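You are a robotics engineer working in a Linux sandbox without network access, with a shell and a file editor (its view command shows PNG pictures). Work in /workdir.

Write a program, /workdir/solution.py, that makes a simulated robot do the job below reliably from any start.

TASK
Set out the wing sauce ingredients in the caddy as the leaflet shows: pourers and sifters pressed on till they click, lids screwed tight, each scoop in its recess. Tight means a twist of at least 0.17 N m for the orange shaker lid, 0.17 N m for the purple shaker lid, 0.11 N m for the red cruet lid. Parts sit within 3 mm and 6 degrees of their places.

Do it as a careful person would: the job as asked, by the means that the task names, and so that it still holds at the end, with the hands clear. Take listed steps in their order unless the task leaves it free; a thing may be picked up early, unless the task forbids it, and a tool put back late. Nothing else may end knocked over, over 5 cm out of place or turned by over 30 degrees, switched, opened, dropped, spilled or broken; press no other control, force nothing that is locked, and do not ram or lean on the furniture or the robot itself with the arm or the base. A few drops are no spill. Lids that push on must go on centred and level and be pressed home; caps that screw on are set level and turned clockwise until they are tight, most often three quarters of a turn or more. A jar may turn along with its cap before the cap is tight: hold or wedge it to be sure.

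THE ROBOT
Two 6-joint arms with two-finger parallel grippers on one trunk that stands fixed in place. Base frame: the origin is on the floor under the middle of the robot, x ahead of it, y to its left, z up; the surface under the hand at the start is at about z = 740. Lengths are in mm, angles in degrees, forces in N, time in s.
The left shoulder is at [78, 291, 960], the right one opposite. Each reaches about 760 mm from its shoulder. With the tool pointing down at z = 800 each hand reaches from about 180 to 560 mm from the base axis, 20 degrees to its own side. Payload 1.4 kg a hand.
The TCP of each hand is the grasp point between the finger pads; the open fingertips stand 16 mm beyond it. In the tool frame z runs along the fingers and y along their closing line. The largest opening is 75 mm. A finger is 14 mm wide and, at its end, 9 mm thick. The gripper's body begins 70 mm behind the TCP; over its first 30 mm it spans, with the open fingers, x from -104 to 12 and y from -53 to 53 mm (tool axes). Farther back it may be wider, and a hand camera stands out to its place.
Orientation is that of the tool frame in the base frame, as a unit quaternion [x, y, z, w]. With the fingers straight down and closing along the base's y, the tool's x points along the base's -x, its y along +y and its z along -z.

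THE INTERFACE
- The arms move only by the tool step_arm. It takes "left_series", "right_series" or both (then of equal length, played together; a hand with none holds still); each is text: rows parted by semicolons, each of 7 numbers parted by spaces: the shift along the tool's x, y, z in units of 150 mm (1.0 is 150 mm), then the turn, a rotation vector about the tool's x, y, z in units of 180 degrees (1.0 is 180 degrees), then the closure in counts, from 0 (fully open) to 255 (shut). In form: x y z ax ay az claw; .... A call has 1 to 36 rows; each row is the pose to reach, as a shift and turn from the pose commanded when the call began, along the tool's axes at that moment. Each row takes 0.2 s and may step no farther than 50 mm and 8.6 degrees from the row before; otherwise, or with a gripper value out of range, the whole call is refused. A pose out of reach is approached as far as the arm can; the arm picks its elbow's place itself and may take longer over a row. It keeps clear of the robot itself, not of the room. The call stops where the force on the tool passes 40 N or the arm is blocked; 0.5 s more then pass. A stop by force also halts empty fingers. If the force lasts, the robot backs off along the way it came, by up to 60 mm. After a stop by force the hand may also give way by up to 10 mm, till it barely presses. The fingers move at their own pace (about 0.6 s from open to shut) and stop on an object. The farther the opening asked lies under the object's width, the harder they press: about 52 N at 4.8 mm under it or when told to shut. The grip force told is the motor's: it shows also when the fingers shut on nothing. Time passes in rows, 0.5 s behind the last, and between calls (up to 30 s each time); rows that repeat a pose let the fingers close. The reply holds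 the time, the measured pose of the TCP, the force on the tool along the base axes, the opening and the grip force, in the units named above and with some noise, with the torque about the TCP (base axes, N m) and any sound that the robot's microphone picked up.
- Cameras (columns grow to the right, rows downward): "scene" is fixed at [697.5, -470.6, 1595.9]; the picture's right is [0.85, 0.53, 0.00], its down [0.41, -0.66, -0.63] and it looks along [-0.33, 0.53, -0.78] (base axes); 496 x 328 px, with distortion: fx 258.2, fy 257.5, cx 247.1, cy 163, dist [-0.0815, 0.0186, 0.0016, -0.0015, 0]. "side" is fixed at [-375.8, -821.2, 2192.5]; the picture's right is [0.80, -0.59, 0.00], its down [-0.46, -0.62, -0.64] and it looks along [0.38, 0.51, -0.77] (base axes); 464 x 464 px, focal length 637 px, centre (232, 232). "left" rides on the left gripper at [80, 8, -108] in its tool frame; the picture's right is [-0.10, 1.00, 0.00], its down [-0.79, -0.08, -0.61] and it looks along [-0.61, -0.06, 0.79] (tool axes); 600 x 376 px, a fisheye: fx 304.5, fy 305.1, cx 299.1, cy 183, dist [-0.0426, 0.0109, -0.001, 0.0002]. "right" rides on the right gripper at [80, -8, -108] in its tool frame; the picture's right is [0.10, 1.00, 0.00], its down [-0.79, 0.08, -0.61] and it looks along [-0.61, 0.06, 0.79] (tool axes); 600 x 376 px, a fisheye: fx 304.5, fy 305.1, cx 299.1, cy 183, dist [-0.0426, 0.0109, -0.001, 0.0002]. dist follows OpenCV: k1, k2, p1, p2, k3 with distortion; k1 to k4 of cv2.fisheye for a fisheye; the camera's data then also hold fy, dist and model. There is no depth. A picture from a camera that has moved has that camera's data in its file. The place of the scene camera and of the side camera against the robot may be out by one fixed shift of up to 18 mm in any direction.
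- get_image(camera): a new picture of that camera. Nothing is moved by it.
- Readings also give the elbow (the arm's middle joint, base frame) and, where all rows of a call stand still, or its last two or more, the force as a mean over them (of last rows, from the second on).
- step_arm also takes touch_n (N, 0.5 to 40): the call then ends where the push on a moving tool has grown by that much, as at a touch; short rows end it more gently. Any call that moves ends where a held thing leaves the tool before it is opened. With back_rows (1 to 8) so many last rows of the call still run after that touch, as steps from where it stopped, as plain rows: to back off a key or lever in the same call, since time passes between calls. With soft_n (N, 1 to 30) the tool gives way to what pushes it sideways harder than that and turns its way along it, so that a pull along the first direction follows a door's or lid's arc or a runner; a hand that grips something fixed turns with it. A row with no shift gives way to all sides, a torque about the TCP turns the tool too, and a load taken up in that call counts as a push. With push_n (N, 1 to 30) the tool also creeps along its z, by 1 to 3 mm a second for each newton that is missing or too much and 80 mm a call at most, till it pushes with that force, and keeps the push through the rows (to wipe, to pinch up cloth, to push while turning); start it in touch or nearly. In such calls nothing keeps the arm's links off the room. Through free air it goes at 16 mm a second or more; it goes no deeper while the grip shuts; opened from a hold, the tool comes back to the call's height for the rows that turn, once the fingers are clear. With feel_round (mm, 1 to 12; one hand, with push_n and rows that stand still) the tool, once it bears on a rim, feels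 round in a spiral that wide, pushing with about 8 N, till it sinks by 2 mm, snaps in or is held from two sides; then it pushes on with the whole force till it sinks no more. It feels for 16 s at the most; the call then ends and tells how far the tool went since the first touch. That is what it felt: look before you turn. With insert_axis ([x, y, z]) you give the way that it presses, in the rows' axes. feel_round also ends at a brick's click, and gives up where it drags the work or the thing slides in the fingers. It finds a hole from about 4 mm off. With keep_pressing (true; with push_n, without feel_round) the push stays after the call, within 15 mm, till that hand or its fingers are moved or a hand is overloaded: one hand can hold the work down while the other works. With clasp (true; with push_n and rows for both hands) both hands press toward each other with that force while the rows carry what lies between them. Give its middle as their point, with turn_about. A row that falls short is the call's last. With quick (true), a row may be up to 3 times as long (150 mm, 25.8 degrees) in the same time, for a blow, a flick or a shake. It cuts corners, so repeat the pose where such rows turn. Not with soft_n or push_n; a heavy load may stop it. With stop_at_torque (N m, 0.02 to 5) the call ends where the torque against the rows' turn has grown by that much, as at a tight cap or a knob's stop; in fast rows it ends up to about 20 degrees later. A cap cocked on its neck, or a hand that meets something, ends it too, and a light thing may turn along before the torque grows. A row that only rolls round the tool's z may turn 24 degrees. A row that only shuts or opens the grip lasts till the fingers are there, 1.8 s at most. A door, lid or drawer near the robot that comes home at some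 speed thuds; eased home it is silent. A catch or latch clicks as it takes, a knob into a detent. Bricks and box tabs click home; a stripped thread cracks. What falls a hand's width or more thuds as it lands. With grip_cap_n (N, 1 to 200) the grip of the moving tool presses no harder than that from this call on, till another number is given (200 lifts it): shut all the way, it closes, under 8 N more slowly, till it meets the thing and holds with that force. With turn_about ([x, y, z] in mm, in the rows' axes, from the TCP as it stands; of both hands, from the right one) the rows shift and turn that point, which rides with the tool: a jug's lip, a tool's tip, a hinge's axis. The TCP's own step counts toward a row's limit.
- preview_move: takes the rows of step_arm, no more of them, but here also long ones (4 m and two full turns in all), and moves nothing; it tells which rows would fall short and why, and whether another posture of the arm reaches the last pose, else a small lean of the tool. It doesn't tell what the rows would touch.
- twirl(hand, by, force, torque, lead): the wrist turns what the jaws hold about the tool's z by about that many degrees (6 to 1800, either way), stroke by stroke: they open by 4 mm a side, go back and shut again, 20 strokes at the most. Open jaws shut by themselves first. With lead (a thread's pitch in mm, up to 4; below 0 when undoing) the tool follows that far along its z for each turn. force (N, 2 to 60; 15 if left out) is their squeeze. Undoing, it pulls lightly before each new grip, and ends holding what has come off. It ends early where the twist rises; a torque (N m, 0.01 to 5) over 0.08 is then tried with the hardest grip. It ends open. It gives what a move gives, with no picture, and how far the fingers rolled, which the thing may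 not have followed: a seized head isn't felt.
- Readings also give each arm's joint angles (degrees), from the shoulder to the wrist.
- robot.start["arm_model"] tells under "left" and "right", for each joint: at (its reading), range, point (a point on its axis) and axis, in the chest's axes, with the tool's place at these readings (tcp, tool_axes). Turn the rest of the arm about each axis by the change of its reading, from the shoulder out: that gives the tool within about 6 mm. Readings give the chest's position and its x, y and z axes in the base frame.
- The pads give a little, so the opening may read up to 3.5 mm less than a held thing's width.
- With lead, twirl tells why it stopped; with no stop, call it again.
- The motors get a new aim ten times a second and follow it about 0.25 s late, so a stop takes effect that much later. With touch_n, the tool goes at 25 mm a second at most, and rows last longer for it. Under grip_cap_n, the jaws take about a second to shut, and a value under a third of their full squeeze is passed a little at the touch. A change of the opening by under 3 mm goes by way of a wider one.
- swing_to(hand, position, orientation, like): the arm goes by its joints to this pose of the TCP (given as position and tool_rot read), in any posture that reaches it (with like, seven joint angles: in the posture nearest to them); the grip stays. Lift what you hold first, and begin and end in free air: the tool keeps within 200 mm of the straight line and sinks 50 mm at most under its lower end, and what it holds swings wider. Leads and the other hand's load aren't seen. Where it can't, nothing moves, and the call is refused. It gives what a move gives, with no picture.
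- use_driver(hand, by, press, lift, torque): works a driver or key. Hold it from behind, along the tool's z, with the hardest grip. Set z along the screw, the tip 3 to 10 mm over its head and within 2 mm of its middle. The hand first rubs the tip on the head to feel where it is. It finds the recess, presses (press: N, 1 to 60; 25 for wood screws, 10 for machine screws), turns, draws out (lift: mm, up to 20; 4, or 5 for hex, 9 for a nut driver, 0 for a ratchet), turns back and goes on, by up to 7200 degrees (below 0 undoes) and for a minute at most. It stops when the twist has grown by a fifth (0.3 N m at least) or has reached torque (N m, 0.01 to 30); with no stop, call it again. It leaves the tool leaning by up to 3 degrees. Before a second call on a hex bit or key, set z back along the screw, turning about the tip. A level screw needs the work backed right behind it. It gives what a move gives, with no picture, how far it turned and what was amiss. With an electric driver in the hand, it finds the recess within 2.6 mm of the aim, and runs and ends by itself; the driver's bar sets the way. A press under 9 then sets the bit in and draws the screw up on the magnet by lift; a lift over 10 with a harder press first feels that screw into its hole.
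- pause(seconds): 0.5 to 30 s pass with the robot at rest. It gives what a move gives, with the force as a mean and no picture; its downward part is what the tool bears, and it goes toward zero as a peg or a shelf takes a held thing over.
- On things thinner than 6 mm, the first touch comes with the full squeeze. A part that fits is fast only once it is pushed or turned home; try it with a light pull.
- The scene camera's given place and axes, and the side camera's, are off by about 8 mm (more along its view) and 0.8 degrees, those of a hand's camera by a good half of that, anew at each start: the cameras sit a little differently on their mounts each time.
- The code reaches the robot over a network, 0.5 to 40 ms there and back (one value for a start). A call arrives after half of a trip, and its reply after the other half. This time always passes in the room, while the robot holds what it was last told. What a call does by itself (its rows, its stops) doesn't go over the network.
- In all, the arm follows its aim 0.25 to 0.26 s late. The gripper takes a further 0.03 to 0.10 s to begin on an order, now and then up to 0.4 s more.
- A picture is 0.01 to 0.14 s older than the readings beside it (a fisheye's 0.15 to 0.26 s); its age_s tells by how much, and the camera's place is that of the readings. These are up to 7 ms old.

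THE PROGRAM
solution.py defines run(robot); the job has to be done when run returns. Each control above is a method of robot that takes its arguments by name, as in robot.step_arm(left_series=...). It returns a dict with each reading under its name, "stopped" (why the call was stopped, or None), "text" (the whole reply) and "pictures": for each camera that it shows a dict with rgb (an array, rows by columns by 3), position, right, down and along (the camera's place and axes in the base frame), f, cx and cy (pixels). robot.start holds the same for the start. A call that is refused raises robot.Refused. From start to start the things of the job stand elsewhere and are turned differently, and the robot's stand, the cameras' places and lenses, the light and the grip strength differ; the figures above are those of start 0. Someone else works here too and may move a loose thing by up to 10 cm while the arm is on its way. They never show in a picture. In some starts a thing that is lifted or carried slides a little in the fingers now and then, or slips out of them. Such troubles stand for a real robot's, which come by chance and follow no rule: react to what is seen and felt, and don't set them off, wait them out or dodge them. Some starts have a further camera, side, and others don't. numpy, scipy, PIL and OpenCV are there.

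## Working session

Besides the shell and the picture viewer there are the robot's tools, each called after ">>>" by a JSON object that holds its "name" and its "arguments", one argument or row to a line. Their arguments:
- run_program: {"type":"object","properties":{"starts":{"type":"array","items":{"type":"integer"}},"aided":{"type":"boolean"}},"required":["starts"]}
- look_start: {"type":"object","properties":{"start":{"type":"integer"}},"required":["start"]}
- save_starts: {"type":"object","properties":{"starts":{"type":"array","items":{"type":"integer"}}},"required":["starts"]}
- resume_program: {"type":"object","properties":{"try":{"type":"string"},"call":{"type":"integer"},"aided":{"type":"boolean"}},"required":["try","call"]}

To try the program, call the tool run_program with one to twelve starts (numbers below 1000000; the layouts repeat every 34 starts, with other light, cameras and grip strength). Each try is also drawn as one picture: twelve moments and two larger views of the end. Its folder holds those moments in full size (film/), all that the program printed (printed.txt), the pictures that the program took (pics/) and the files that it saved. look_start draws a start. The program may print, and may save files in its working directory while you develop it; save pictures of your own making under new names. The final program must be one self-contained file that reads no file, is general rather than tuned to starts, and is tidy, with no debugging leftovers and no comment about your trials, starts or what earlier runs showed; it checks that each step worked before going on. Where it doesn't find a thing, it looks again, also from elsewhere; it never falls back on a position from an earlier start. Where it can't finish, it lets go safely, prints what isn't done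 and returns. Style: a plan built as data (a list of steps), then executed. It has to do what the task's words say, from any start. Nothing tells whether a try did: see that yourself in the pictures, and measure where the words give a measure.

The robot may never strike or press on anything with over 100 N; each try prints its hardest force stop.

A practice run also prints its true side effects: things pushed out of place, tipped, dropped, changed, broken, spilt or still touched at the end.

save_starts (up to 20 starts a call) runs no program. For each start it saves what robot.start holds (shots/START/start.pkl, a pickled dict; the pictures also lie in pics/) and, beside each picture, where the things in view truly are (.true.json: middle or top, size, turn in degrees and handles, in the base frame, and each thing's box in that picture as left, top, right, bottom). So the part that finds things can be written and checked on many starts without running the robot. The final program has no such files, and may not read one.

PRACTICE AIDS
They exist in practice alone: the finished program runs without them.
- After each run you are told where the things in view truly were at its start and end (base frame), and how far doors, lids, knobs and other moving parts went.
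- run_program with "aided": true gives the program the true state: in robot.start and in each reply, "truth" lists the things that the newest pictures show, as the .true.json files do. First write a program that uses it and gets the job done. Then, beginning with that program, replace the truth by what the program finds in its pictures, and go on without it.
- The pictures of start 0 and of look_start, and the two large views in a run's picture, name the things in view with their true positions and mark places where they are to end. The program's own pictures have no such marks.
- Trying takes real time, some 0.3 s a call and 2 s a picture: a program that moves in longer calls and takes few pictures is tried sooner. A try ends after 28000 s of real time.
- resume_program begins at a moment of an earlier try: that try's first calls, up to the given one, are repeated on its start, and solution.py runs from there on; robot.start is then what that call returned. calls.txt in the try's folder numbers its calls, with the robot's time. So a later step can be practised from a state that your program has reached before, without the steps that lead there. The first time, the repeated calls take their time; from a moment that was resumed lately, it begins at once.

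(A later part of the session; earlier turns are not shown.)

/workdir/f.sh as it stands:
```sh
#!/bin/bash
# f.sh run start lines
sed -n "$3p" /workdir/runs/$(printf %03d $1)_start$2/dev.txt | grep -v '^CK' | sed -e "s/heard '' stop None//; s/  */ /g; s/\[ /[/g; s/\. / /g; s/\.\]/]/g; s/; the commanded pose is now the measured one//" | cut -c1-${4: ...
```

>>> {"name": "run_program", "arguments": {
  "starts": [35,43],
  "aided": true
}}

```text
start 35: the program ran to its end; ended at 2351 s after 1301 calls; force stops 0; side effects: cd lid garlic is still touched; picture: runs/033_start35/film.png
truly, at the start (base frame, mm): bamboo caddy middle [500.0, 10.0, 757.0], turned -90.0 degrees; soy cruet middle [735.0, 318.0, 801.0], turned -6.0 degrees; vinegar cruet middle [360.0, 335.0, 807.0], turned 131.0 degrees; ginger shaker middle [425.0, 256.0, 788.0], turned -78.0 degrees; garlic shaker middle [474.0, 486.0, 787.0], turned -159.0 degrees; maple cruet middle [555.0, 268.0, 808.0], turned 77.0 degrees; half tablespoon scoop middle [437.0, -223.0, 752.0], turned -90.0 degrees; half teaspoon scoop middle [406.0, -393.0, 752.0], turned 84.0 degrees; teaspoon scoop middle [436.0, -277.0, 752.0], turned -90.0 degrees; tablespoon scoop middle [569.0, -312.0, 754.0], turned -95.0 degrees; blue pourer middle [403.0, -467.0, 754.0], turned -47.0 degrees; beige pourer middle [644.0, -166.0, 754.0], turned 79.0 degrees; yellow sifter middle [710.0, -413.0, 745.0], turned 82.0 degrees; orange shaker lid middle [580.0, -464.0, 750.0], turned 64.0 degrees; white sifter middle [714.0, -284.0, 745.0], turned 174.0 degrees; purple shaker lid middle [339.0, -37.0, 750.0], turned -124.0 degrees
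truly, at the end (base frame, mm): bamboo caddy middle [501.0, 4.0, 757.0], turned -90.0 degrees; soy cruet middle [575.0, 130.0, 811.0], turned -18.0 degrees; vinegar cruet middle [574.0, 69.0, 813.0], turned 99.0 degrees; ginger shaker middle [576.0, 8.0, 794.0], turned 88.0 degrees; garlic shaker middle [575.0, -58.0, 797.0], turned 175.0 degrees; maple cruet middle [576.0, -124.0, 814.0], turned -2.0 degrees; half tablespoon scoop middle [437.0, -223.0, 752.0], turned -90.0 degrees; half teaspoon scoop middle [406.0, -393.0, 752.0], turned 84.0 degrees; teaspoon scoop middle [436.0, -277.0, 752.0], turned -90.0 degrees; tablespoon scoop middle [569.0, -312.0, 754.0], turned -95.0 degrees; blue pourer middle [575.0, 130.0, 876.0], turned 56.0 degrees; beige pourer middle [574.0, 69.0, 880.0], turned 116.0 degrees; yellow sifter middle [576.0, 8.0, 836.0], turned 158.0 degrees; orange shaker lid middle [576.0, 8.0, 835.0], turned 68.0 degrees; white sifter middle [575.0, -58.0, 842.0], turned -104.0 degrees; purple shaker lid middle [575.0, -58.0, 843.0], turned 15.0 degrees
soy 0 0 0 y0 t0|vinegar -1 -1 0 y0 t0|ginger -1 1 0 y-2 t0|garlic -1 0 0 y-5 t0|maple -1 1 0 y-2 t0|blue 0 0 0 y0 t0|beige -1 -1 0 y0 t0|yellow -1 1 0 y-0 t0|white -1 0 0 y-0 t0|orange -1 1 -3 y0 t0|
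 hand): the held thing left the tool; the commanded pose is now the meas
ginger shaker: it is not where it was
ginger shaker: it is not where it was
ginger shaker: it is not where it was
garlic shaker: a pose is out of reach
garlic shaker: stopped in row 7 (left hand): the held thing left the tool; the commanded pose is now the measu
maple cruet: stopped in row 7 (left hand): the held thing left the tool; the commanded pose is now the measure
maple cruet: a pose is out of reach
soy cruet: stopped in row 7 (left hand): the held thing left the tool; the commanded pose is now the measured 
beige pourer: it does not go in
orange shaker lid: it does not go in
purple shaker lid: it does not go in
LEFT ['purple', 'hTB', 'hts', 'ts', 'TB'] calls 1301 cpu 346

start 43: the program ran to its end; ended at 1811 s after 1012 calls; force stops 0; side effects: none; picture: runs/033_start43/film.png
truly, at the start (base frame, mm): bamboo caddy middle [429.0, 219.0, 757.0], turned 6.0 degrees; soy cruet middle [695.0, 511.0, 801.0], turned 111.0 degrees; vinegar cruet middle [501.0, 698.0, 803.0], turned -170.0 degrees; ginger shaker middle [504.0, 445.0, 788.0], turned 170.0 degrees; garlic shaker middle [333.0, 467.0, 791.0], turned 42.0 degrees; maple cruet middle [280.0, 561.0, 808.0], turned 36.0 degrees; half tablespoon scoop middle [337.0, -23.0, 752.0], turned -90.0 degrees; half teaspoon scoop middle [305.0, -244.0, 753.0], turned -40.0 degrees; teaspoon scoop middle [575.0, -264.0, 748.0], turned 103.0 degrees; tablespoon scoop middle [415.0, -135.0, 754.0], turned -91.0 degrees; blue pourer middle [221.0, -47.0, 754.0], turned 113.0 degrees; beige pourer middle [284.0, 40.0, 754.0], turned -115.0 degrees; yellow sifter middle [349.0, 33.0, 745.0], turned -76.0 degrees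; orange shaker lid middle [614.0, -98.0, 750.0], turned -76.0 degrees; white sifter middle [473.0, -61.0, 749.0], turned 152.0 degrees; purple shaker lid middle [542.0, 51.0, 750.0], turned 88.0 degrees
truly, at the end (base frame, mm): bamboo caddy middle [429.0, 219.0, 757.0], turned 6.0 degrees; soy cruet middle [296.0, 281.0, 811.0], turned 38.0 degrees; vinegar cruet middle [359.0, 286.0, 813.0], turned 146.0 degrees; ginger shaker middle [418.0, 293.0, 794.0], turned -176.0 degrees; garlic shaker middle [483.0, 300.0, 797.0], turned 4.0 degrees; maple cruet middle [549.0, 307.0, 814.0], turned 3.0 degrees; half tablespoon scoop middle [371.0, 167.0, 761.0], turned 6.0 degrees; half teaspoon scoop middle [430.0, 172.0, 761.0], turned 6.0 degrees; teaspoon scoop middle [496.0, 181.0, 761.0], turned 6.0 degrees; tablespoon scoop middle [561.0, 190.0, 763.0], turned 7.0 degrees; blue pourer middle [296.0, 281.0, 876.0], turned 114.0 degrees; beige pourer middle [359.0, 286.0, 880.0], turned -29.0 degrees; yellow sifter middle [418.0, 293.0, 836.0], turned 5.0 degrees; orange shaker lid middle [418.0, 293.0, 835.0], turned -126.0 degrees; white sifter middle [483.0, 300.0, 842.0], turned 142.0 degrees; purple shaker lid middle [483.0, 300.0, 841.0], turned 58.0 degrees
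soy 0 1 0 y0 t0|vinegar 1 0 0 y0 t0|ginger 0 1 0 y-2 t0|garlic -1 1 0 y-2 t0|maple -1 1 0 y-3 t0|blue 0 1 0 y0 t0|beige 1 0 0 y0 t0|yellow 0 1 0 y-0 t0|white -1 1 0 y0 t0|purple -1 1 -3 y0 t0|orange 0 1 -3 y0 t0|hTB 1 -1 0 y0 t0|hts -1 -1 0 y0 t0|ts 0 1 0 y0 t0|TB -2 0 0 y1 t0|
white sifter: it is not where it was
tablespoon scoop: stopped in row 12 (left hand): the held thing left the tool; the commanded pose is now the m
The caddy is set out.
LEFT [] calls 1012 cpu 286
```

```bash
cd /workdir; grep -n -E "^[a-z]|STEP|MOVED|STOP|STIR|survey" runs/033_start35/dev.txt | sed -e "s/  */ /g" | cut -c1-190 | head -120
```

```text
1:71 survey [501. 21. -89.] trays 2 leaf True soy:4 vinegar:3 maple:3 ginger:1 garlic:3 blue:1 beige:1 yellow:1 white:0 red:? orange:1 purple:1 hts:1 ts:2 hTB:2 TB:3 cpu 91
2:CK 71 survey
11:85 STOP stopped in row 10 (left hand): the held thing left the tool; the commanded pose is now the measured one F [ 1.4 -1.2 -0.6] [522. 104. 893. 6. 34.]
13:ginger shaker: stopped in row 10 (left hand): the held thing left the tool; the commanded pose is now the measured one
17:ginger shaker: it is not where it was
21:ginger shaker: it is not where it was
25:ginger shaker: it is not where it was
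57:196 STEP set_in ginger shaker True 125 calls cpu 58
67:garlic shaker: a pose is out of reach
81:238 STOP stopped in row 7 (left hand): the held thing left the tool; the commanded pose is now the measured one F [ 0.6 0.1 -0.4] [469. 503. 879. -15. 43.]
82:garlic shaker: stopped in row 7 (left hand): the held thing left the tool; the commanded pose is now the measured one
97:277 STIR (4.5, 7)
103:285 STEP set_in garlic shaker True 89 calls cpu 25
122:324 STEP set_in vinegar cruet True 39 calls cpu 6
130:337 STOP stopped in row 7 (left hand): the held thing left the tool; the commanded pose is now the measured one F [-0.4 -0.2 -1.3] [559. 276. 924. 40. 52.]
131:maple cruet: stopped in row 7 (left hand): the held thing left the tool; the commanded pose is now the measured one
140:maple cruet: a pose is out of reach
161:403 STIR (4.5, 7)
167:412 STEP set_in maple cruet True 88 calls cpu 21
175:427 STOP stopped in row 7 (left hand): the held thing left the tool; the commanded pose is now the measured one F [-0.2 -0.3 -0.1] [731. 336. 918. -3. 56.]
176:soy cruet: stopped in row 7 (left hand): the held thing left the tool; the commanded pose is now the measured one
194:471 STEP set_in soy cruet True 59 calls cpu 12
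230:533 STIR (4.5, 0)
233:543 STIR (4.5, 0)
236:554 STIR (4.5, 0)
239:564 STIR (4.5, 0)
242:571 STIR (4.5, 0)
244:beige pourer: it does not go in
269:612 STIR (4.5, 0)
276:625 STEP press_on beige pourer True 154 calls cpu 40
313:690 STEP press_on blue pourer True 65 calls cpu 24
332:717 STIR (4.5, 0)
335:724 STIR (4.5, 0)
338:735 STIR (4.5, 0)
341:746 STIR (4.5, 0)
344:756 STIR (4.5, 0)
351:768 STEP press_on yellow sifter True 78 calls cpu 6
369:794 STIR (4.5, 0)
376:807 STEP press_on white sifter True 39 calls cpu 4
394:831 STIR (4.5, 0)
397:837 STIR (4.5, 0)
400:844 STIR (4.5, 0)
403:854 STIR (4.5, 0)
406:865 STIR (4.5, 0)
408:orange shaker lid: it does not go in
409:868 !! MOVED bamboo [ 1. -6. 0.] to [501.0, 4.0, 757.0] yaw -90.0 -90.0 tilt 0 0
410:868 !! MOVED soy [ 1. -6. 0.] to [575.0, 130.0, 811.0] yaw -18.0 -18.0 tilt 0 0
411:868 !! MOVED vinegar [ 1. -6. 0.] to [574.0, 69.0, 813.0] yaw 97.0 98.0 tilt 0 0
412:868 !! MOVED ginger [ 1. -6. 0.] to [575.0, 8.0, 794.0] yaw 89.0 89.0 tilt 0 0
413:868 !! MOVED garlic [ 1. -5. 0.] to [576.0, -58.0, 797.0] yaw 178.0 178.0 tilt 0 0
414:868 !! MOVED maple [ 1. -4. 0.] to [576.0, -124.0, 814.0] yaw -1.0 0.0 tilt 0 0
415:868 !! MOVED blue [ 1. -6. 0.] to [575.0, 130.0, 876.0] yaw 55.0 56.0 tilt 0 0
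416:868 !! MOVED beige [ 1. -6. 0.] to [574.0, 69.0, 880.0] yaw 115.0 115.0 tilt 0 0
417:868 !! MOVED yellow [ 1. -6. 0.] to [575.0, 8.0, 836.0] yaw 159.0 159.0 tilt 0 0
418:868 !! MOVED white [ 1. -5. 0.] to [576.0, -58.0, 842.0] yaw -101.0 -100.0 tilt 0 0
442:904 STIR (4.5, 0)
455:1007 STEP screw_on orange shaker lid True 200 calls cpu 14
473:1032 STIR (4.5, 0)
476:1041 STIR (4.5, 0)
488:1141 STEP screw_on red cruet lid True 134 calls cpu 9
506:1168 STIR (4.5, 0)
509:1177 STIR (4.5, 0)
512:1186 STIR (4.5, 0)
515:1195 STIR (4.5, 0)
518:1203 STIR (4.5, 0)
520:purple shaker lid: it does not go in
```

```bash
cd /workdir; ./f.sh 33 35 '3,57p' 150 | head -60
```

```text
sed: -e expression #1, char 6: extra characters after command
```

```bash
cd /workdir; ./f.sh 33 35 '195,276p' 150
```

```text
sed: -e expression #1, char 9: extra characters after command
```

```bash
cd /workdir; ./f.sh 33 35 3,57 150 | head -60
```

```text
71 take ginger left
74 caddy sup 0.71 seen 0.96 surprise 1.5 d [1.8 -0.2 0.7 -0.3 -0.4 0 ]
74 see ginger ok sup 0.67 seen 0.94 ch [-1.2 -0.2 0 -0.1 -0 -0.4] lean 0.1 err [-0.4 -0.8 0 ]
78 see ginger ok sup 0.67 seen 1.00 ch [0.1 0.1 -0.6 -0 -0 0 ] lean 0.1 err [-0.5 -0.6 -0.5]
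81 closed off [0.4 -0.5 -0.4] opening 33.7 / 34.9 F [-0.4 0.1 0.4]
83 see ginger ok sup 0.66 seen 0.91 ch [-0.1 0.1 -0.1 0 -0.2 0.2] lean 0.2 err [-0.1 -0.1 -0.6]
84 taken stance [416 267 867 -1 32] open 33.7 in hand [44.8 0.1 79.3] F [0.3 -0.4 -1.7] true [-246 -74 36] yaw 12 tilt 0
85 STOP stopped in row 10 (left hand): the held thing left the tool F [1.4 -1.2 -0.6] [522 104 893 6 34]
85 approach off [-44 76.5 52 -0.7 -1.5 2.1] push 0.9 heard '' stop stopped in row 10 (left hand): the held thing left the tool [6 34] true [-243 -42 -
ginger shaker: stopped in row 10 (left hand): the held thing left the tool
96 take ginger left
99 caddy --
99 see ginger NO sup 0.39 seen 0.97 ch [0 0 0 0 0 0] lean 90.7 err [-22.7 -2.7 43.9]
ginger shaker: it is not where it was
109 take ginger left
112 caddy --
112 see ginger NO sup 0.37 seen 1.00 ch [0 0 0 0 0 0] lean 88.9 err [-22.5 -2.3 43.9]
ginger shaker: it is not where it was
122 take ginger left
125 caddy --
125 see ginger NO sup 0.32 seen 0.98 ch [0 0 0 0 0 0] lean 90.2 err [-21 -6.4 43.9]
ginger shaker: it is not where it was
135 take ginger left
138 caddy sup 0.63 seen 0.87 surprise 0.9 d [-0.1 -0.6 -0.4 -0.2 -0.1 0 ]
138 see ginger ok sup 0.57 seen 0.79 ch [-1.4 -0.6 2.2 -1.3 -0.9 0 ] lean 88.8 err [42.3 4.6 43.3]
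144 see ginger ok sup 0.53 seen 1.00 ch [-0.2 0.5 -0.5 0.5 -0.1 0 ] lean 89.3 err [42.8 4.8 43.8]
146 closed off [-1.2 0.2 -0.7] opening 41.4 / 41.8 F [-0.3 -0.2 0.5]
148 see ginger ok sup 0.49 seen 0.85 ch [0.1 -0 -0 0.3 -0.1 0 ] lean 89.6 err [42.8 4.2 44.1]
149 taken stance [450 277 806 -80 44] open 41.4 in hand [-36 -0 44] F [0.4 0.1 -2 ] true [-244 -42 15] yaw 72 tilt 90
152 caddy sup 0.90 seen 0.66 surprise 2.1 d [0.3 1.5 -1 0.3 0.1 -0.2]
152 see ginger NO sup 0.47 seen 0.86 ch [0 0 0 0 0 0] lean 0.4 err [0.3 0.1 5.4]
155 caddy sup 0.91 seen 0.69 surprise 0.8 d [0.1 0.3 0 0.1 -0 -0 ]
155 see ginger ok sup 0.51 seen 0.86 ch [0.1 -0.7 0 0.1 -0 -0 ] lean 0.4 err [1.1 0 5.7]
155 approach off [1.2 1.1 12.7 0.4 -0 -0.1] push 0.2 [95 -45] true [-57 -50 25] yaw 154 tilt 5
158 descend off [0.7 -1.3 5.6 -0.6 -0.3 0.1] push 2.2 true [-56 -50 19] yaw 155 tilt 4
160 let_go off [0.6 -0.7 5.9 -0.4 -0.2 0.2] push -0.2 true [-58 -49 18] yaw 155 tilt 0
161 take ginger left
164 caddy sup 0.82 seen 0.79 surprise 0.7 d [-0.4 0 -0 -0 0 0 ]
164 see ginger ok sup 0.72 seen 0.94 ch [0 4.6 -0.1 -0.1 -0 -0.3] lean 0.1 err [-0.5 -0.6 -0.1]
168 see ginger ok sup 0.60 seen 1.00 ch [-0.1 -0.1 0.2 -0 -0.1 -0.1] lean 0.1 err [-0.5 -0.7 0.1]
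170 closed off [-0.2 0.1 -0.2] opening 33.6 / 34.9 F [-0.5 0.1 1.7]
172 see ginger ok sup 0.55 seen 0.92 ch [-0.3 -0 -0.2 -0.1 -0.2 0.1] lean 0.3 err [0.8 -0.6 0.4]
173 taken stance [446 83 884 -15 32] open 33.6 in hand [44.4 -0.3 79.9] F [-0.3 -0.1 -1.8] true [-58 -48 52] yaw 155 tilt 0
176 caddy sup 0.85 seen 0.28 surprise 0.8 d [-0.4 -1 -0.9 -0.2 0.1 -0 ]
176 see ginger ok sup 0.60 seen 0.92 ch [-0.1 -0 -0.1 0 -0 0.1] lean 0.4 err [-0.6 -0.9 1.2]
179 caddy sup 0.86 seen 0.39 surprise 0.6 d [-0.1 -0.1 -0.3 -0 0 -0 ]
179 see ginger ok sup 0.61 seen 0.91 ch [0 0 -0 -0 -0 0] lean 0.1 err [-0 -0.8 0.9]
179 approach off [0 0.1 32.9 0.1 0.1 -0 ] push 0.2 [9 32] true [-3 75 42] yaw 180 tilt 0
191 descend off [-1.2 0.6 -0 -0 0.1 0 ] push 3.6 true [-2 74 10] yaw 180 tilt 0
193 let_go off [-1.4 0.7 -0 0.2 0.2 0 ] push -0.1 true [-2 74 10] yaw 180 tilt 0
196 caddy sup 0.85 seen 0.37 surprise 2.1 d [1.1 0.4 0.6 0.1 -0.1 -0.1]
196 see ginger ok sup 0.69 seen 0.89 ch [-0.3 -0.3 -0 -0 -0.1 0.1] lean 0.1 err [-0.6 -0.1 -0 ]
196 left 0.5 true [-2 74 10] yaw 180 tilt 0 seat [-2.9 74.2 10 ]
196 STEP set_in ginger shaker True 125 calls cpu 58
```

```bash
cd /workdir; ./f.sh 33 35 195,276 150
```

```text
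471 take beige right
475 caddy sup 0.74 seen 0.44 surprise 0.9 d [0.4 -0.2 -0.5 -0.1 -0.1 -0 ]
475 see beige ok sup 0.83 seen 0.83 ch [1 -2 0.5 0 -0 -0 ] lean 0.0 err [0.9 0.7 1 ]
475 see TB NO sup 0.00 seen 0.00 ch [0 0 0 0 0 0] lean 0.5 err [0.4 3.4 0 ]
478 caddy sup 0.77 seen 0.45 surprise 1.4 d [0.8 1 -0.5 0.1 -0.1 -0.1]
478 see beige ok sup 0.74 seen 0.84 ch [-0 -0.2 0.8 0 -0 -0 ] lean 0.0 err [1.3 0.7 1.3]
478 see red NO sup 0.00 seen 0.00 ch [0 0 0 0 0 0] lean 0.0 
478 see TB NO sup 0.00 seen 0.00 ch [0 0 0 0 0 0] lean 0.5 err [-0.3 2.9 0.3]
484 see beige ok sup 0.73 seen 0.72 ch [0.4 0.2 -0.6 0 -0 -0 ] lean 0.0 err [1.1 1.1 0.7]
488 closed off [-0 -0.2 -0.8] opening 14.0 / 14.3 F [0.2 -0.1 0.1]
490 see beige ok sup 0.72 seen 0.56 ch [0 0.2 0.2 -0 0 0 ] lean 0.1 err [0.7 1.9 -0.7]
491 taken stance [647 -157 807 36 37] open 14.0 in hand [14.9 0.1 29.4] F [1.7 0.4 -0.5] true [176 146 34.5] yaw 169 tilt 0
494 caddy sup 0.81 seen 0.47 surprise 0.7 d [-0.6 0.2 -0 -0 0 0 ]
494 see beige ok sup 0.74 seen 0.77 ch [-0.1 -0.1 0 -0 -0 0 ] lean 0.1 err [-1 0.7 -0.9]
497 caddy sup 0.77 seen 0.48 surprise 0.8 d [-0 -0.2 0.1 -0 0 0 ]
497 see beige ok sup 0.75 seen 0.77 ch [-0.1 -0 0 -0 -0 0 ] lean 0.1 err [-0.3 0.8 -0 ]
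497 approach off [0.4 0.8 12.5 0.1 0.1 -0.1] push 0.2 [-1 37] true [-32 -26 30.5] yaw 156 tilt 0
501 descend off [1.6 2.3 0.2 0.5 -0.4 0 ] push 1.5 true [-34 -25 18.5] yaw 156 tilt 0
503 let_go off [1.1 0.5 0.9 -0.2 -0.2 -0.1] push -0.0 true [-32 -25 17.5] yaw 156 tilt 0
504 take beige left
508 caddy sup 0.73 seen 0.72 surprise 1.2 d [-0 -0.1 0.3 -0 -0.1 0 ]
508 see beige ok sup 0.79 seen 1.00 ch [-1.9 -0.1 1.1 -0 -0 -0 ] lean 0.0 err [-0.3 -1.4 1.6]
512 see beige ok sup 0.70 seen 1.00 ch [0.7 0.4 -0.8 -0 -0 -0 ] lean 0.0 err [-0.5 -0.6 0.7]
516 closed off [1 -0.2 -0.8] opening 30.2 / 31.5 F [0.2 -0.1 0.2]
518 see beige ok sup 0.73 seen 0.78 ch [-0.1 -0.1 -0 -0 -0 -0 ] lean 0.1 err [-0.3 0.2 -0.3]
519 taken stance [471 56 809 0 32] open 30.2 in hand [6.9 -0.1 18.1] F [-0.6 -0.1 -0.3] true [-32 -24 49.5] yaw 157 tilt 0
522 caddy sup 0.61 seen 0.24 surprise 1.4 d [0 1 0.5 0.1 -0 0 ]
522 see beige ok sup 0.72 seen 0.78 ch [-0.1 -0 -0.1 -0 -0 0 ] lean 0.6 err [-0.9 -1.2 1.2]
522 see vinegar ok sup 0.75 seen 0.71 ch [-0.6 0.3 -0 -0 -0 -0 ] lean 0.0 err [-0.3 0.1 -0 ]
525 caddy sup 0.66 seen 0.30 surprise 0.6 d [0.1 -0.1 0.1 -0 -0 -0 ]
525 see beige ok sup 0.70 seen 0.78 ch [0.1 0 0.1 -0 -0 0 ] lean 0.3 err [-0.9 -1 0.6]
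525 see vinegar ok sup 0.76 seen 0.77 ch [-0.1 -0.1 -0 0 -0 -0 ] lean 0.0 err [-0.3 -0 -0 ]
525 approach off [2 -0.2 20.6 0.1 0.3 0.1] push -0.4 [-1 32] true [-62 77 145.5] yaw 163 tilt 1
533 descend off [1.9 -0.3 10.9 -0.1 -0.7 0 ] push 2.7 true [-62 78 136.5] yaw 163 tilt 1
533 STIR (4.5, 0)
535 descend off [1.8 -0.2 10.3 -0.1 -0.7 0 ] push 2.4 true [-61 78 136.5] yaw 163 tilt 0
543 descend off [1.2 -0.3 15.8 0 -0.2 0.1] push -0.2 true [-63 73 140.5] yaw 163 tilt 0
543 STIR (4.5, 0)
545 descend off [0.9 0.2 10.2 -0 -0.5 0 ] push 0.0 true [-64 73 135.5] yaw 163 tilt 0
554 descend off [2.5 -0.7 10.8 -0.3 -0.9 -0 ] push 1.8 true [-60 82 136.5] yaw 164 tilt 1
554 STIR (4.5, 0)
556 descend off [1 0.1 10.7 -0.1 -0.7 0 ] push 0.8 true [-60 81 136.5] yaw 164 tilt 1
564 descend off [3 -0.5 10.8 -0.2 -0.8 -0 ] push 1.6 true [-57 77 136.5] yaw 164 tilt 1
564 STIR (4.5, 0)
566 descend off [1.7 -0.1 10.8 -0.1 -0.8 0.1] push 1.4 true [-58 76 136.5] yaw 164 tilt 0
571 descend off [1.7 -0.8 10.8 -0.2 -0.6 0 ] push 0.5 true [-66 80 136.5] yaw 164 tilt 0
571 STIR (4.5, 0)
573 descend off [2 -0.3 10.7 -0.3 -0.5 0 ] push 1.7 true [-66 80 136.5] yaw 164 tilt 0
beige pourer: it does not go in
577 caddy sup 0.76 seen 0.61 surprise 1.2 d [-0.3 -0 0.1 0 0 -0 ]
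577 see beige ok sup 0.67 seen 0.77 ch [-0 0 -0 -0 -0 0] lean 0.4 err [-0.4 -0.9 0.7]
580 caddy sup 0.73 seen 0.55 surprise 1.4 d [0.3 -0.7 -0.1 -0.1 -0 -0.1]
580 see beige ok sup 0.72 seen 0.77 ch [-0 -0 -0 -0 -0 -0] lean 0.3 err [-0 -0.7 0.2]
580 approach off [-0.9 -0.7 8.5 -0.1 0.3 -0.2] push 0.2 [-5 32] true [-32 -26 26.5] yaw 152 tilt 1
583 descend off [3 -0.6 -0.9 -0.2 -0.6 0 ] push 2.6 true [-30 -22 18.5] yaw 153 tilt 0
585 let_go off [1.4 0.2 -0.3 0.1 -0.2 0 ] push -0.0 true [-31 -23 17.5] yaw 153 tilt 0
586 take beige left
589 caddy sup 0.74 seen 0.70 surprise 0.5 d [-0.2 -0.2 -0.6 -0 0 0 ]
589 see beige ok sup 0.77 seen 1.00 ch [-0.1 -0.1 1.3 0 -0 -0 ] lean 0.0 err [-0.3 -0.8 1.8]
593 see beige ok sup 0.74 seen 1.00 ch [0.9 -0.3 -1.4 -0 -0 -0 ] lean 0.0 err [0.2 -0 0.3]
596 closed off [0.2 -0.5 -0.8] opening 30.2 / 31.5 F [0.5 -0.4 0.6]
598 see beige ok sup 0.71 seen 0.62 ch [-0.3 0 -0.5 -0.1 -0.1 -0 ] lean 0.1 err [-0.2 -0 -1.1]
599 taken stance [473 54 808 -4 32] open 30.2 in hand [6.9 -0.1 18.6] F [-0.4 -0 -0.8] true [-30 -23 48.5] yaw 153 tilt 0
602 caddy --
602 caddy --
602 see beige ok sup 0.70 seen 0.78 ch [0.1 -0.1 0.1 0 -0 0 ] lean 0.6 err [0.2 0.1 0.6]
602 see vinegar ok sup 0.74 seen 0.82 ch [-0.4 0.8 0 -0 -0 -0 ] lean 0.0 err [-0.6 0.6 0 ]
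605 caddy --
605 caddy --
605 see beige ok sup 0.70 seen 0.78 ch [0.1 0 -0 0 -0 0 ] lean 0.0 err [-0.4 -0.2 0.8]
605 see vinegar ok sup 0.73 seen 0.77 ch [-0.2 0 -0.1 0 -0 -0 ] lean 0.0 err [-0.7 0.4 -0 ]
605 approach off [1.5 -0.2 20.8 -0 0 0.2] push 0.3 [39 32] true [-64 76 145.5] yaw -155 tilt 0
612 descend off [0.7 -1.1 10.2 -0.5 -0.3 0 ] push 2.1 true [-63 77 135.5] yaw -155 tilt 0
612 STIR (4.5, 0)
614 descend off [0.4 -0.7 0.5 -0.2 -0.1 -0.1] push 2.1 true [-63 77 126.5] yaw -156 tilt 0
619 press off [-0.4 2 0.3 0.5 0.2 -0.1] push -0.6 heard 'snap' stop None true [-64 74 125.5] yaw -155 tilt 1
621 let_go off [-0.5 1 0.6 0.3 0.1 -0.1] push -0.1 heard 'snap' stop None true [-65 73 125.5] yaw -155 tilt 0
625 caddy --
625 see beige ok sup 0.68 seen 1.00 ch [0.8 -0.4 0.3 0 0 0 ] lean 0.0 err [1.1 2.3 0.3]
625 left 1.0 true [-65 73 125.5] yaw -155 tilt 0 seat [-63.7 74.4 125.5]
625 STEP press_on beige pourer True 154 calls cpu 40
```

```bash
cd /workdir; for f in runs/03[123]_start*/dev.txt; do echo -n "$f: "; awk '/ take /{n=$3} /approach off/{k=0; s=""} /STIR/{k++} /STEP/{printf "%s:%d ", substr(n,1,4), k; k=0} /does not go in/{printf "%s:X ", substr(n,1,4)}' $f; echo; done
```

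```text
runs/032_start35/dev.txt: ging:X ging:X ging:0 garl:0 vine:0 mapl:1 soy:0 beig:0 blue:0 yell:2 red:1 oran:2 hTB:X hTB:X hTB:0 hts:0 ts:2 TB:0 
runs/032_start36/dev.txt: garl:0 soy:0 vine:0 ging:0 mapl:0 blue:0 beig:0 yell:0 whit:0 oran:0 red:0 purp:0 hTB:X hTB:2 hts:2 ts:0 TB:1 
runs/032_start37/dev.txt: hTB:1 hts:1 ts:0 TB:1 ging:0 garl:0 soy:0 vine:0 mapl:0 blue:0 beig:0 yell:0 whit:0 red:1 purp:2 oran:1 
runs/032_start41/dev.txt: garl:0 soy:0 vine:0 ging:0 mapl:1 blue:1 beig:0 yell:0 whit:0 oran:0 purp:0 red:1 hTB:0 hts:X hts:X hts:0 ts:1 TB:0 
runs/032_start43/dev.txt: vine:0 ging:0 soy:0 garl:X garl:X garl:0 mapl:0 blue:0 beig:0 yell:0 whit:2 oran:0 red:X red:X red:1 purp:X purp:1 hTB:2 hts:0 ts:0 TB:0 TB:0 ts:0 TB:0 
runs/032_start45/dev.txt: ging:0 garl:1 vine:0 soy:0 mapl:0 blue:0 beig:0 yell:1 whit:1 purp:1 red:0 oran:2 hTB:X hTB:X hTB:1 hts:0 ts:X ts:X ts:1 TB:X TB:X TB:0 
runs/032_start53/dev.txt: whit:0 ging:0 garl:0 vine:0 soy:0 mapl:1 blue:0 beig:0 yell:1 whit:1 red:0 purp:X purp:X purp:2 oran:X oran:X oran:1 hTB:0 hts:0 ts:2 TB:2 
runs/032_start60/dev.txt: ging:1 garl:1 vine:0 soy:0 mapl:0 blue:1 beig:0 yell:0 whit:1 purp:X purp:X purp:0 red:0 oran:0 hTB:0 hts:X hts:X hts:2 ts:X ts:X ts:0 TB:0 TB:0 
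runs/033_start35/dev.txt: ging:0 garl:1 vine:0 mapl:1 soy:0 beig:X beig:1 blue:0 yell:5 whit:1 oran:X oran:1 red:2 purp:X 
runs/033_start43/dev.txt: vine:0 ging:0 soy:0 garl:0 mapl:0 blue:0 beig:0 yell:0 whit:1 oran:0 red:1 purp:1 hTB:1 hts:0 ts:0 TB:0 
```

```bash
cd /workdir; ./f.sh 33 35 326,351 140; ./f.sh 33 35 386,408 140; ./f.sh 33 35 419,446 140
```

```text
711 see ginger ok sup 0.73 seen 0.81 ch [0.3 -0.1 -0 0 0 0 ] lean 0.0 err [-0.5 0.2 -0 ]
714 caddy sup 0.91 seen 0.27 surprise 0.8 d [-0.4 -0.1 0.3 0 0 0 ]
714 see yellow ok sup 0.64 seen 0.71 ch [0 -0.1 0 -0 0 -0 ] lean 0.2 err [1.2 0.1 1.2]
714 see ginger ok sup 0.67 seen 0.70 ch [0.1 -0.2 -0 0 0 0 ] lean 0.0 err [-0.3 0.3 -0 ]
714 approach off [0.7 -0.6 16.9 -0.2 -0.1 0 ] push 0.0 [34 45] true [-4 75 107] yaw -111 tilt 0
717 descend off [1.6 -1.7 11 -0.7 -0.5 -0 ] push 0.2 true [-4 76 101] yaw -111 tilt 1
717 STIR (4.5, 0)
719 descend off [1.3 -0.4 3.3 -0.2 -0.4 0.1] push 0.9 true [-3 75 93] yaw -111 tilt 0
724 descend off [3.5 -1.5 8.1 -0.5 -1.1 0.2] push 2.1 true [-1 76 98] yaw -111 tilt 1
724 STIR (4.5, 0)
726 descend off [3 -1.2 8.3 -0.6 -1 0.2] push 1.6 true [0 76 98] yaw -111 tilt 1
735 descend off [1.6 -1.6 8.1 -0.4 -0.4 -0.2] push 1.1 true [-8 78 98] yaw -111 tilt 0
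735 STIR (4.5, 0)
737 descend off [2 -1 7.9 -0.3 -0.8 -0 ] push 1.6 true [-7 79 98] yaw -111 tilt 1
746 descend off [1.9 -0.8 7.7 -0.3 -0.5 -0 ] push 1.1 true [-2 80 98] yaw -111 tilt 0
746 STIR (4.5, 0)
748 descend off [1.8 -0 7.9 -0.2 -0.6 0.1] push 0.6 true [-1 79 98] yaw -111 tilt 0
756 descend off [2.1 -1.9 7.8 -0.9 -0.8 0.2] push 1.6 true [-5 73 98] yaw -111 tilt 1
756 STIR (4.5, 0)
758 descend off [1.5 -2.3 3 -0.8 -0.6 -0 ] push 1.7 true [-4 74 93] yaw -111 tilt 1
763 press off [0.1 -1.3 0.8 -0.3 -0 -0.1] push 0.5 heard 'snap' stop None true [-3 73 91] yaw -111 tilt 0
765 let_go off [-1.1 1.3 -0.4 0.2 0.1 -0.2] push 0.1 heard 'snap' stop None true [-3 73 91] yaw -111 tilt 0
768 caddy sup 0.90 seen 0.27 surprise 1.2 d [0.4 0.3 -0.4 0 -0 -0 ]
768 see yellow ok sup 0.83 seen 1.00 ch [0.9 1 0.5 -0 -0 -0 ] lean 0.0 err [-0.4 0.5 0.8]
768 left 1.5 true [-3 73 91] yaw -111 tilt 0 seat [-2.3 74.3 91.3]
768 STEP press_on yellow sifter True 78 calls cpu 6

822 caddy sup 0.91 seen 0.20 surprise 1.0 d [0.2 -0.7 -0.7 -0.1 -0.1 0 ]
822 see orange ok sup 0.87 seen 0.68 ch [-0 -0.1 0.3 -0.1 -0.1 -0 ] lean 0.5 err [-0.2 0.2 0.2]
822 see yellow ok sup 0.84 seen 0.72 ch [0.2 -0.1 0 0 -0 0 ] lean 0.0 err [-0.6 0.7 0.3]
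825 caddy sup 0.90 seen 0.27 surprise 0.7 d [-0.4 0.5 0.7 0.1 0.1 0 ]
825 see orange ok sup 0.83 seen 0.68 ch [-0.1 0 -0 -0.1 -0 0 ] lean 0.7 err [1 0.5 -0 ]
825 see yellow NO sup 0.47 seen 0.76 ch [0 0 0 0 0 0] lean 0.0 err [-0.6 0.7 0.3]
825 approach off [0.9 -1.4 25 -0.7 0 0.1] push 0.3 heard 'snap' stop None [19 37] true [-6 74 113] yaw -84 tilt 0
831 descend off [0.2 -1.1 14.1 -0.5 -0.1 0 ] push 2.2 true [-5 75 101] yaw -85 tilt 0
831 STIR (4.5, 0)
833 descend off [0.5 -1.8 13.8 -0.6 -0.1 0.2] push 1.4 true [-5 76 101] yaw -85 tilt 0
837 descend off [0.5 -0 16.1 0.1 -0 0 ] push -0.2 true [-1 72 104] yaw -85 tilt 1
837 STIR (4.5, 0)
839 descend off [0 -0.1 14.7 0 -0.1 -0 ] push 0.3 true [0 73 101] yaw -85 tilt 1
844 descend off [-0.1 -1.5 13.7 -0.7 0.1 0 ] push 1.6 true [-8 78 101] yaw -85 tilt 0
844 STIR (4.5, 0)
846 descend off [0.4 -2.1 14.2 -0.6 -0.2 0.1] push 2.0 true [-8 79 101] yaw -85 tilt 0
854 descend off [0.1 -0.2 14.3 -0.2 0 0.1] push 0.6 true [-1 78 101] yaw -85 tilt 0
854 STIR (4.5, 0)
856 descend off [0.5 -2.1 14 -0.4 -0.1 -0 ] push 0.9 true [-2 80 101] yaw -85 tilt 0
865 descend off [-0.1 -2.6 13.7 -0.4 -0 0.1] push 0.2 true [-9 73 101] yaw -85 tilt 0
865 STIR (4.5, 0)
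867 descend off [-0.1 -2.2 13.8 -0.7 -0 0.1] push 1.4 true [-8 73 101] yaw -85 tilt 0
orange shaker lid: it does not go in

871 caddy --
871 see orange ok sup 0.97 seen 0.72 ch [-0.5 1.7 -5.2 -1.2 -0.5 -0 ] lean 2.2 err [4.6 0.4 0.8]
874 caddy --
874 see orange ok sup 0.96 seen 0.72 ch [0 -0.3 -0.1 0 -0 -0 ] lean 0.9 err [4.6 -1 0.5]
874 approach off [3.4 2.3 13.8 0.2 -0.8 -0.1] push -0.1 [-60 35] true [467 83 14] yaw 149 tilt 2
878 descend off [1.2 1 1.5 0.3 -0.3 -0.1] push 1.2 true [468 80 1] yaw 149 tilt 1
880 let_go off [-1 0.6 -0.3 0.2 0.1 -0.2] push -0.3 true [468 80 0] yaw 149 tilt 0
881 take orange right
885 caddy --
885 see orange ok sup 0.91 seen 1.00 ch [0 -0.8 0.6 -0.1 -0 0 ] lean 0.1 err [6 -0.7 0.6]
885 see TB NO sup 0.00 seen 0.00 ch [0 0 0 0 0 0] lean 0.5 err [7.2 2.6 0.1]
889 see orange ok sup 0.83 seen 0.88 ch [-0.1 0.4 0.6 -0.1 -0 0 ] lean 0.2 err [5.6 -0.7 1.2]
891 closed off [-0.5 0.4 -1.8] opening 40.3 / 42.3 F [-0.3 0.1 0.3]
893 see orange ok sup 0.91 seen 0.49 ch [0.1 0.1 -0.1 -0.3 -0.1 0 ] lean 0.6 err [4.6 -0.5 0.8]
894 taken stance [589 -443 792 -60 37] open 40.3 in hand [7.5 0.2 19.8] F [0.6 0 -0.9] true [468 79 31] yaw 149 tilt 0
897 caddy sup 0.82 seen 0.13 surprise 3.8 d [-3 -1.3 1.2 0.1 0.2 0.3]
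897 see orange ok sup 0.86 seen 0.66 ch [0 -0.1 0.2 -0.1 -0 -0 ] lean 0.3 err [4 -1.8 2.6]
897 see yellow ok sup 0.85 seen 1.00 ch [-0.9 -2.3 0.3 0 -0 -0 ] lean 0.0 err [2.1 1.5 0.6]
900 caddy sup 0.79 seen 0.21 surprise 1.9 d [-0.5 -0.2 0.2 0 0 0 ]
900 see orange ok sup 0.87 seen 0.66 ch [-0 -0 -0 -0.1 -0 -0 ] lean 0.3 err [4.3 -1.7 2.5]
900 see yellow ok sup 0.84 seen 0.81 ch [0 0 0.1 -0 0 -0 ] lean 0.0 err [2 1.5 0.7]
900 approach off [1.5 -2 26.5 -0.3 -0.1 0.3] push 0.3 [-6 37] true [-8 79 112] yaw -110 tilt 0
904 descend off [0.5 0.1 16.2 -0.1 -0.1 0 ] push 2.0 true [-6 78 101] yaw -110 tilt 1
904 STIR (4.5, 0)
906 descend off [0.8 -0.5 15.9 -0.2 -0 0.2] push 2.5 true [-7 79 101] yaw -110 tilt 0
914 descend off [-0.1 -0.4 3.3 -0.2 0.1 -0.1] push 3.8 true [-4 75 89] yaw -110 tilt 1
916 let_go off [-0.1 0.1 3 -0.1 0.1 0 ] push -0.0 true [-3 74 88] yaw -110 tilt 0
919 caddy sup 0.83 seen 0.19 surprise 0.8 d [0.3 -0 -0.3 -0 -0 -0 ]
```

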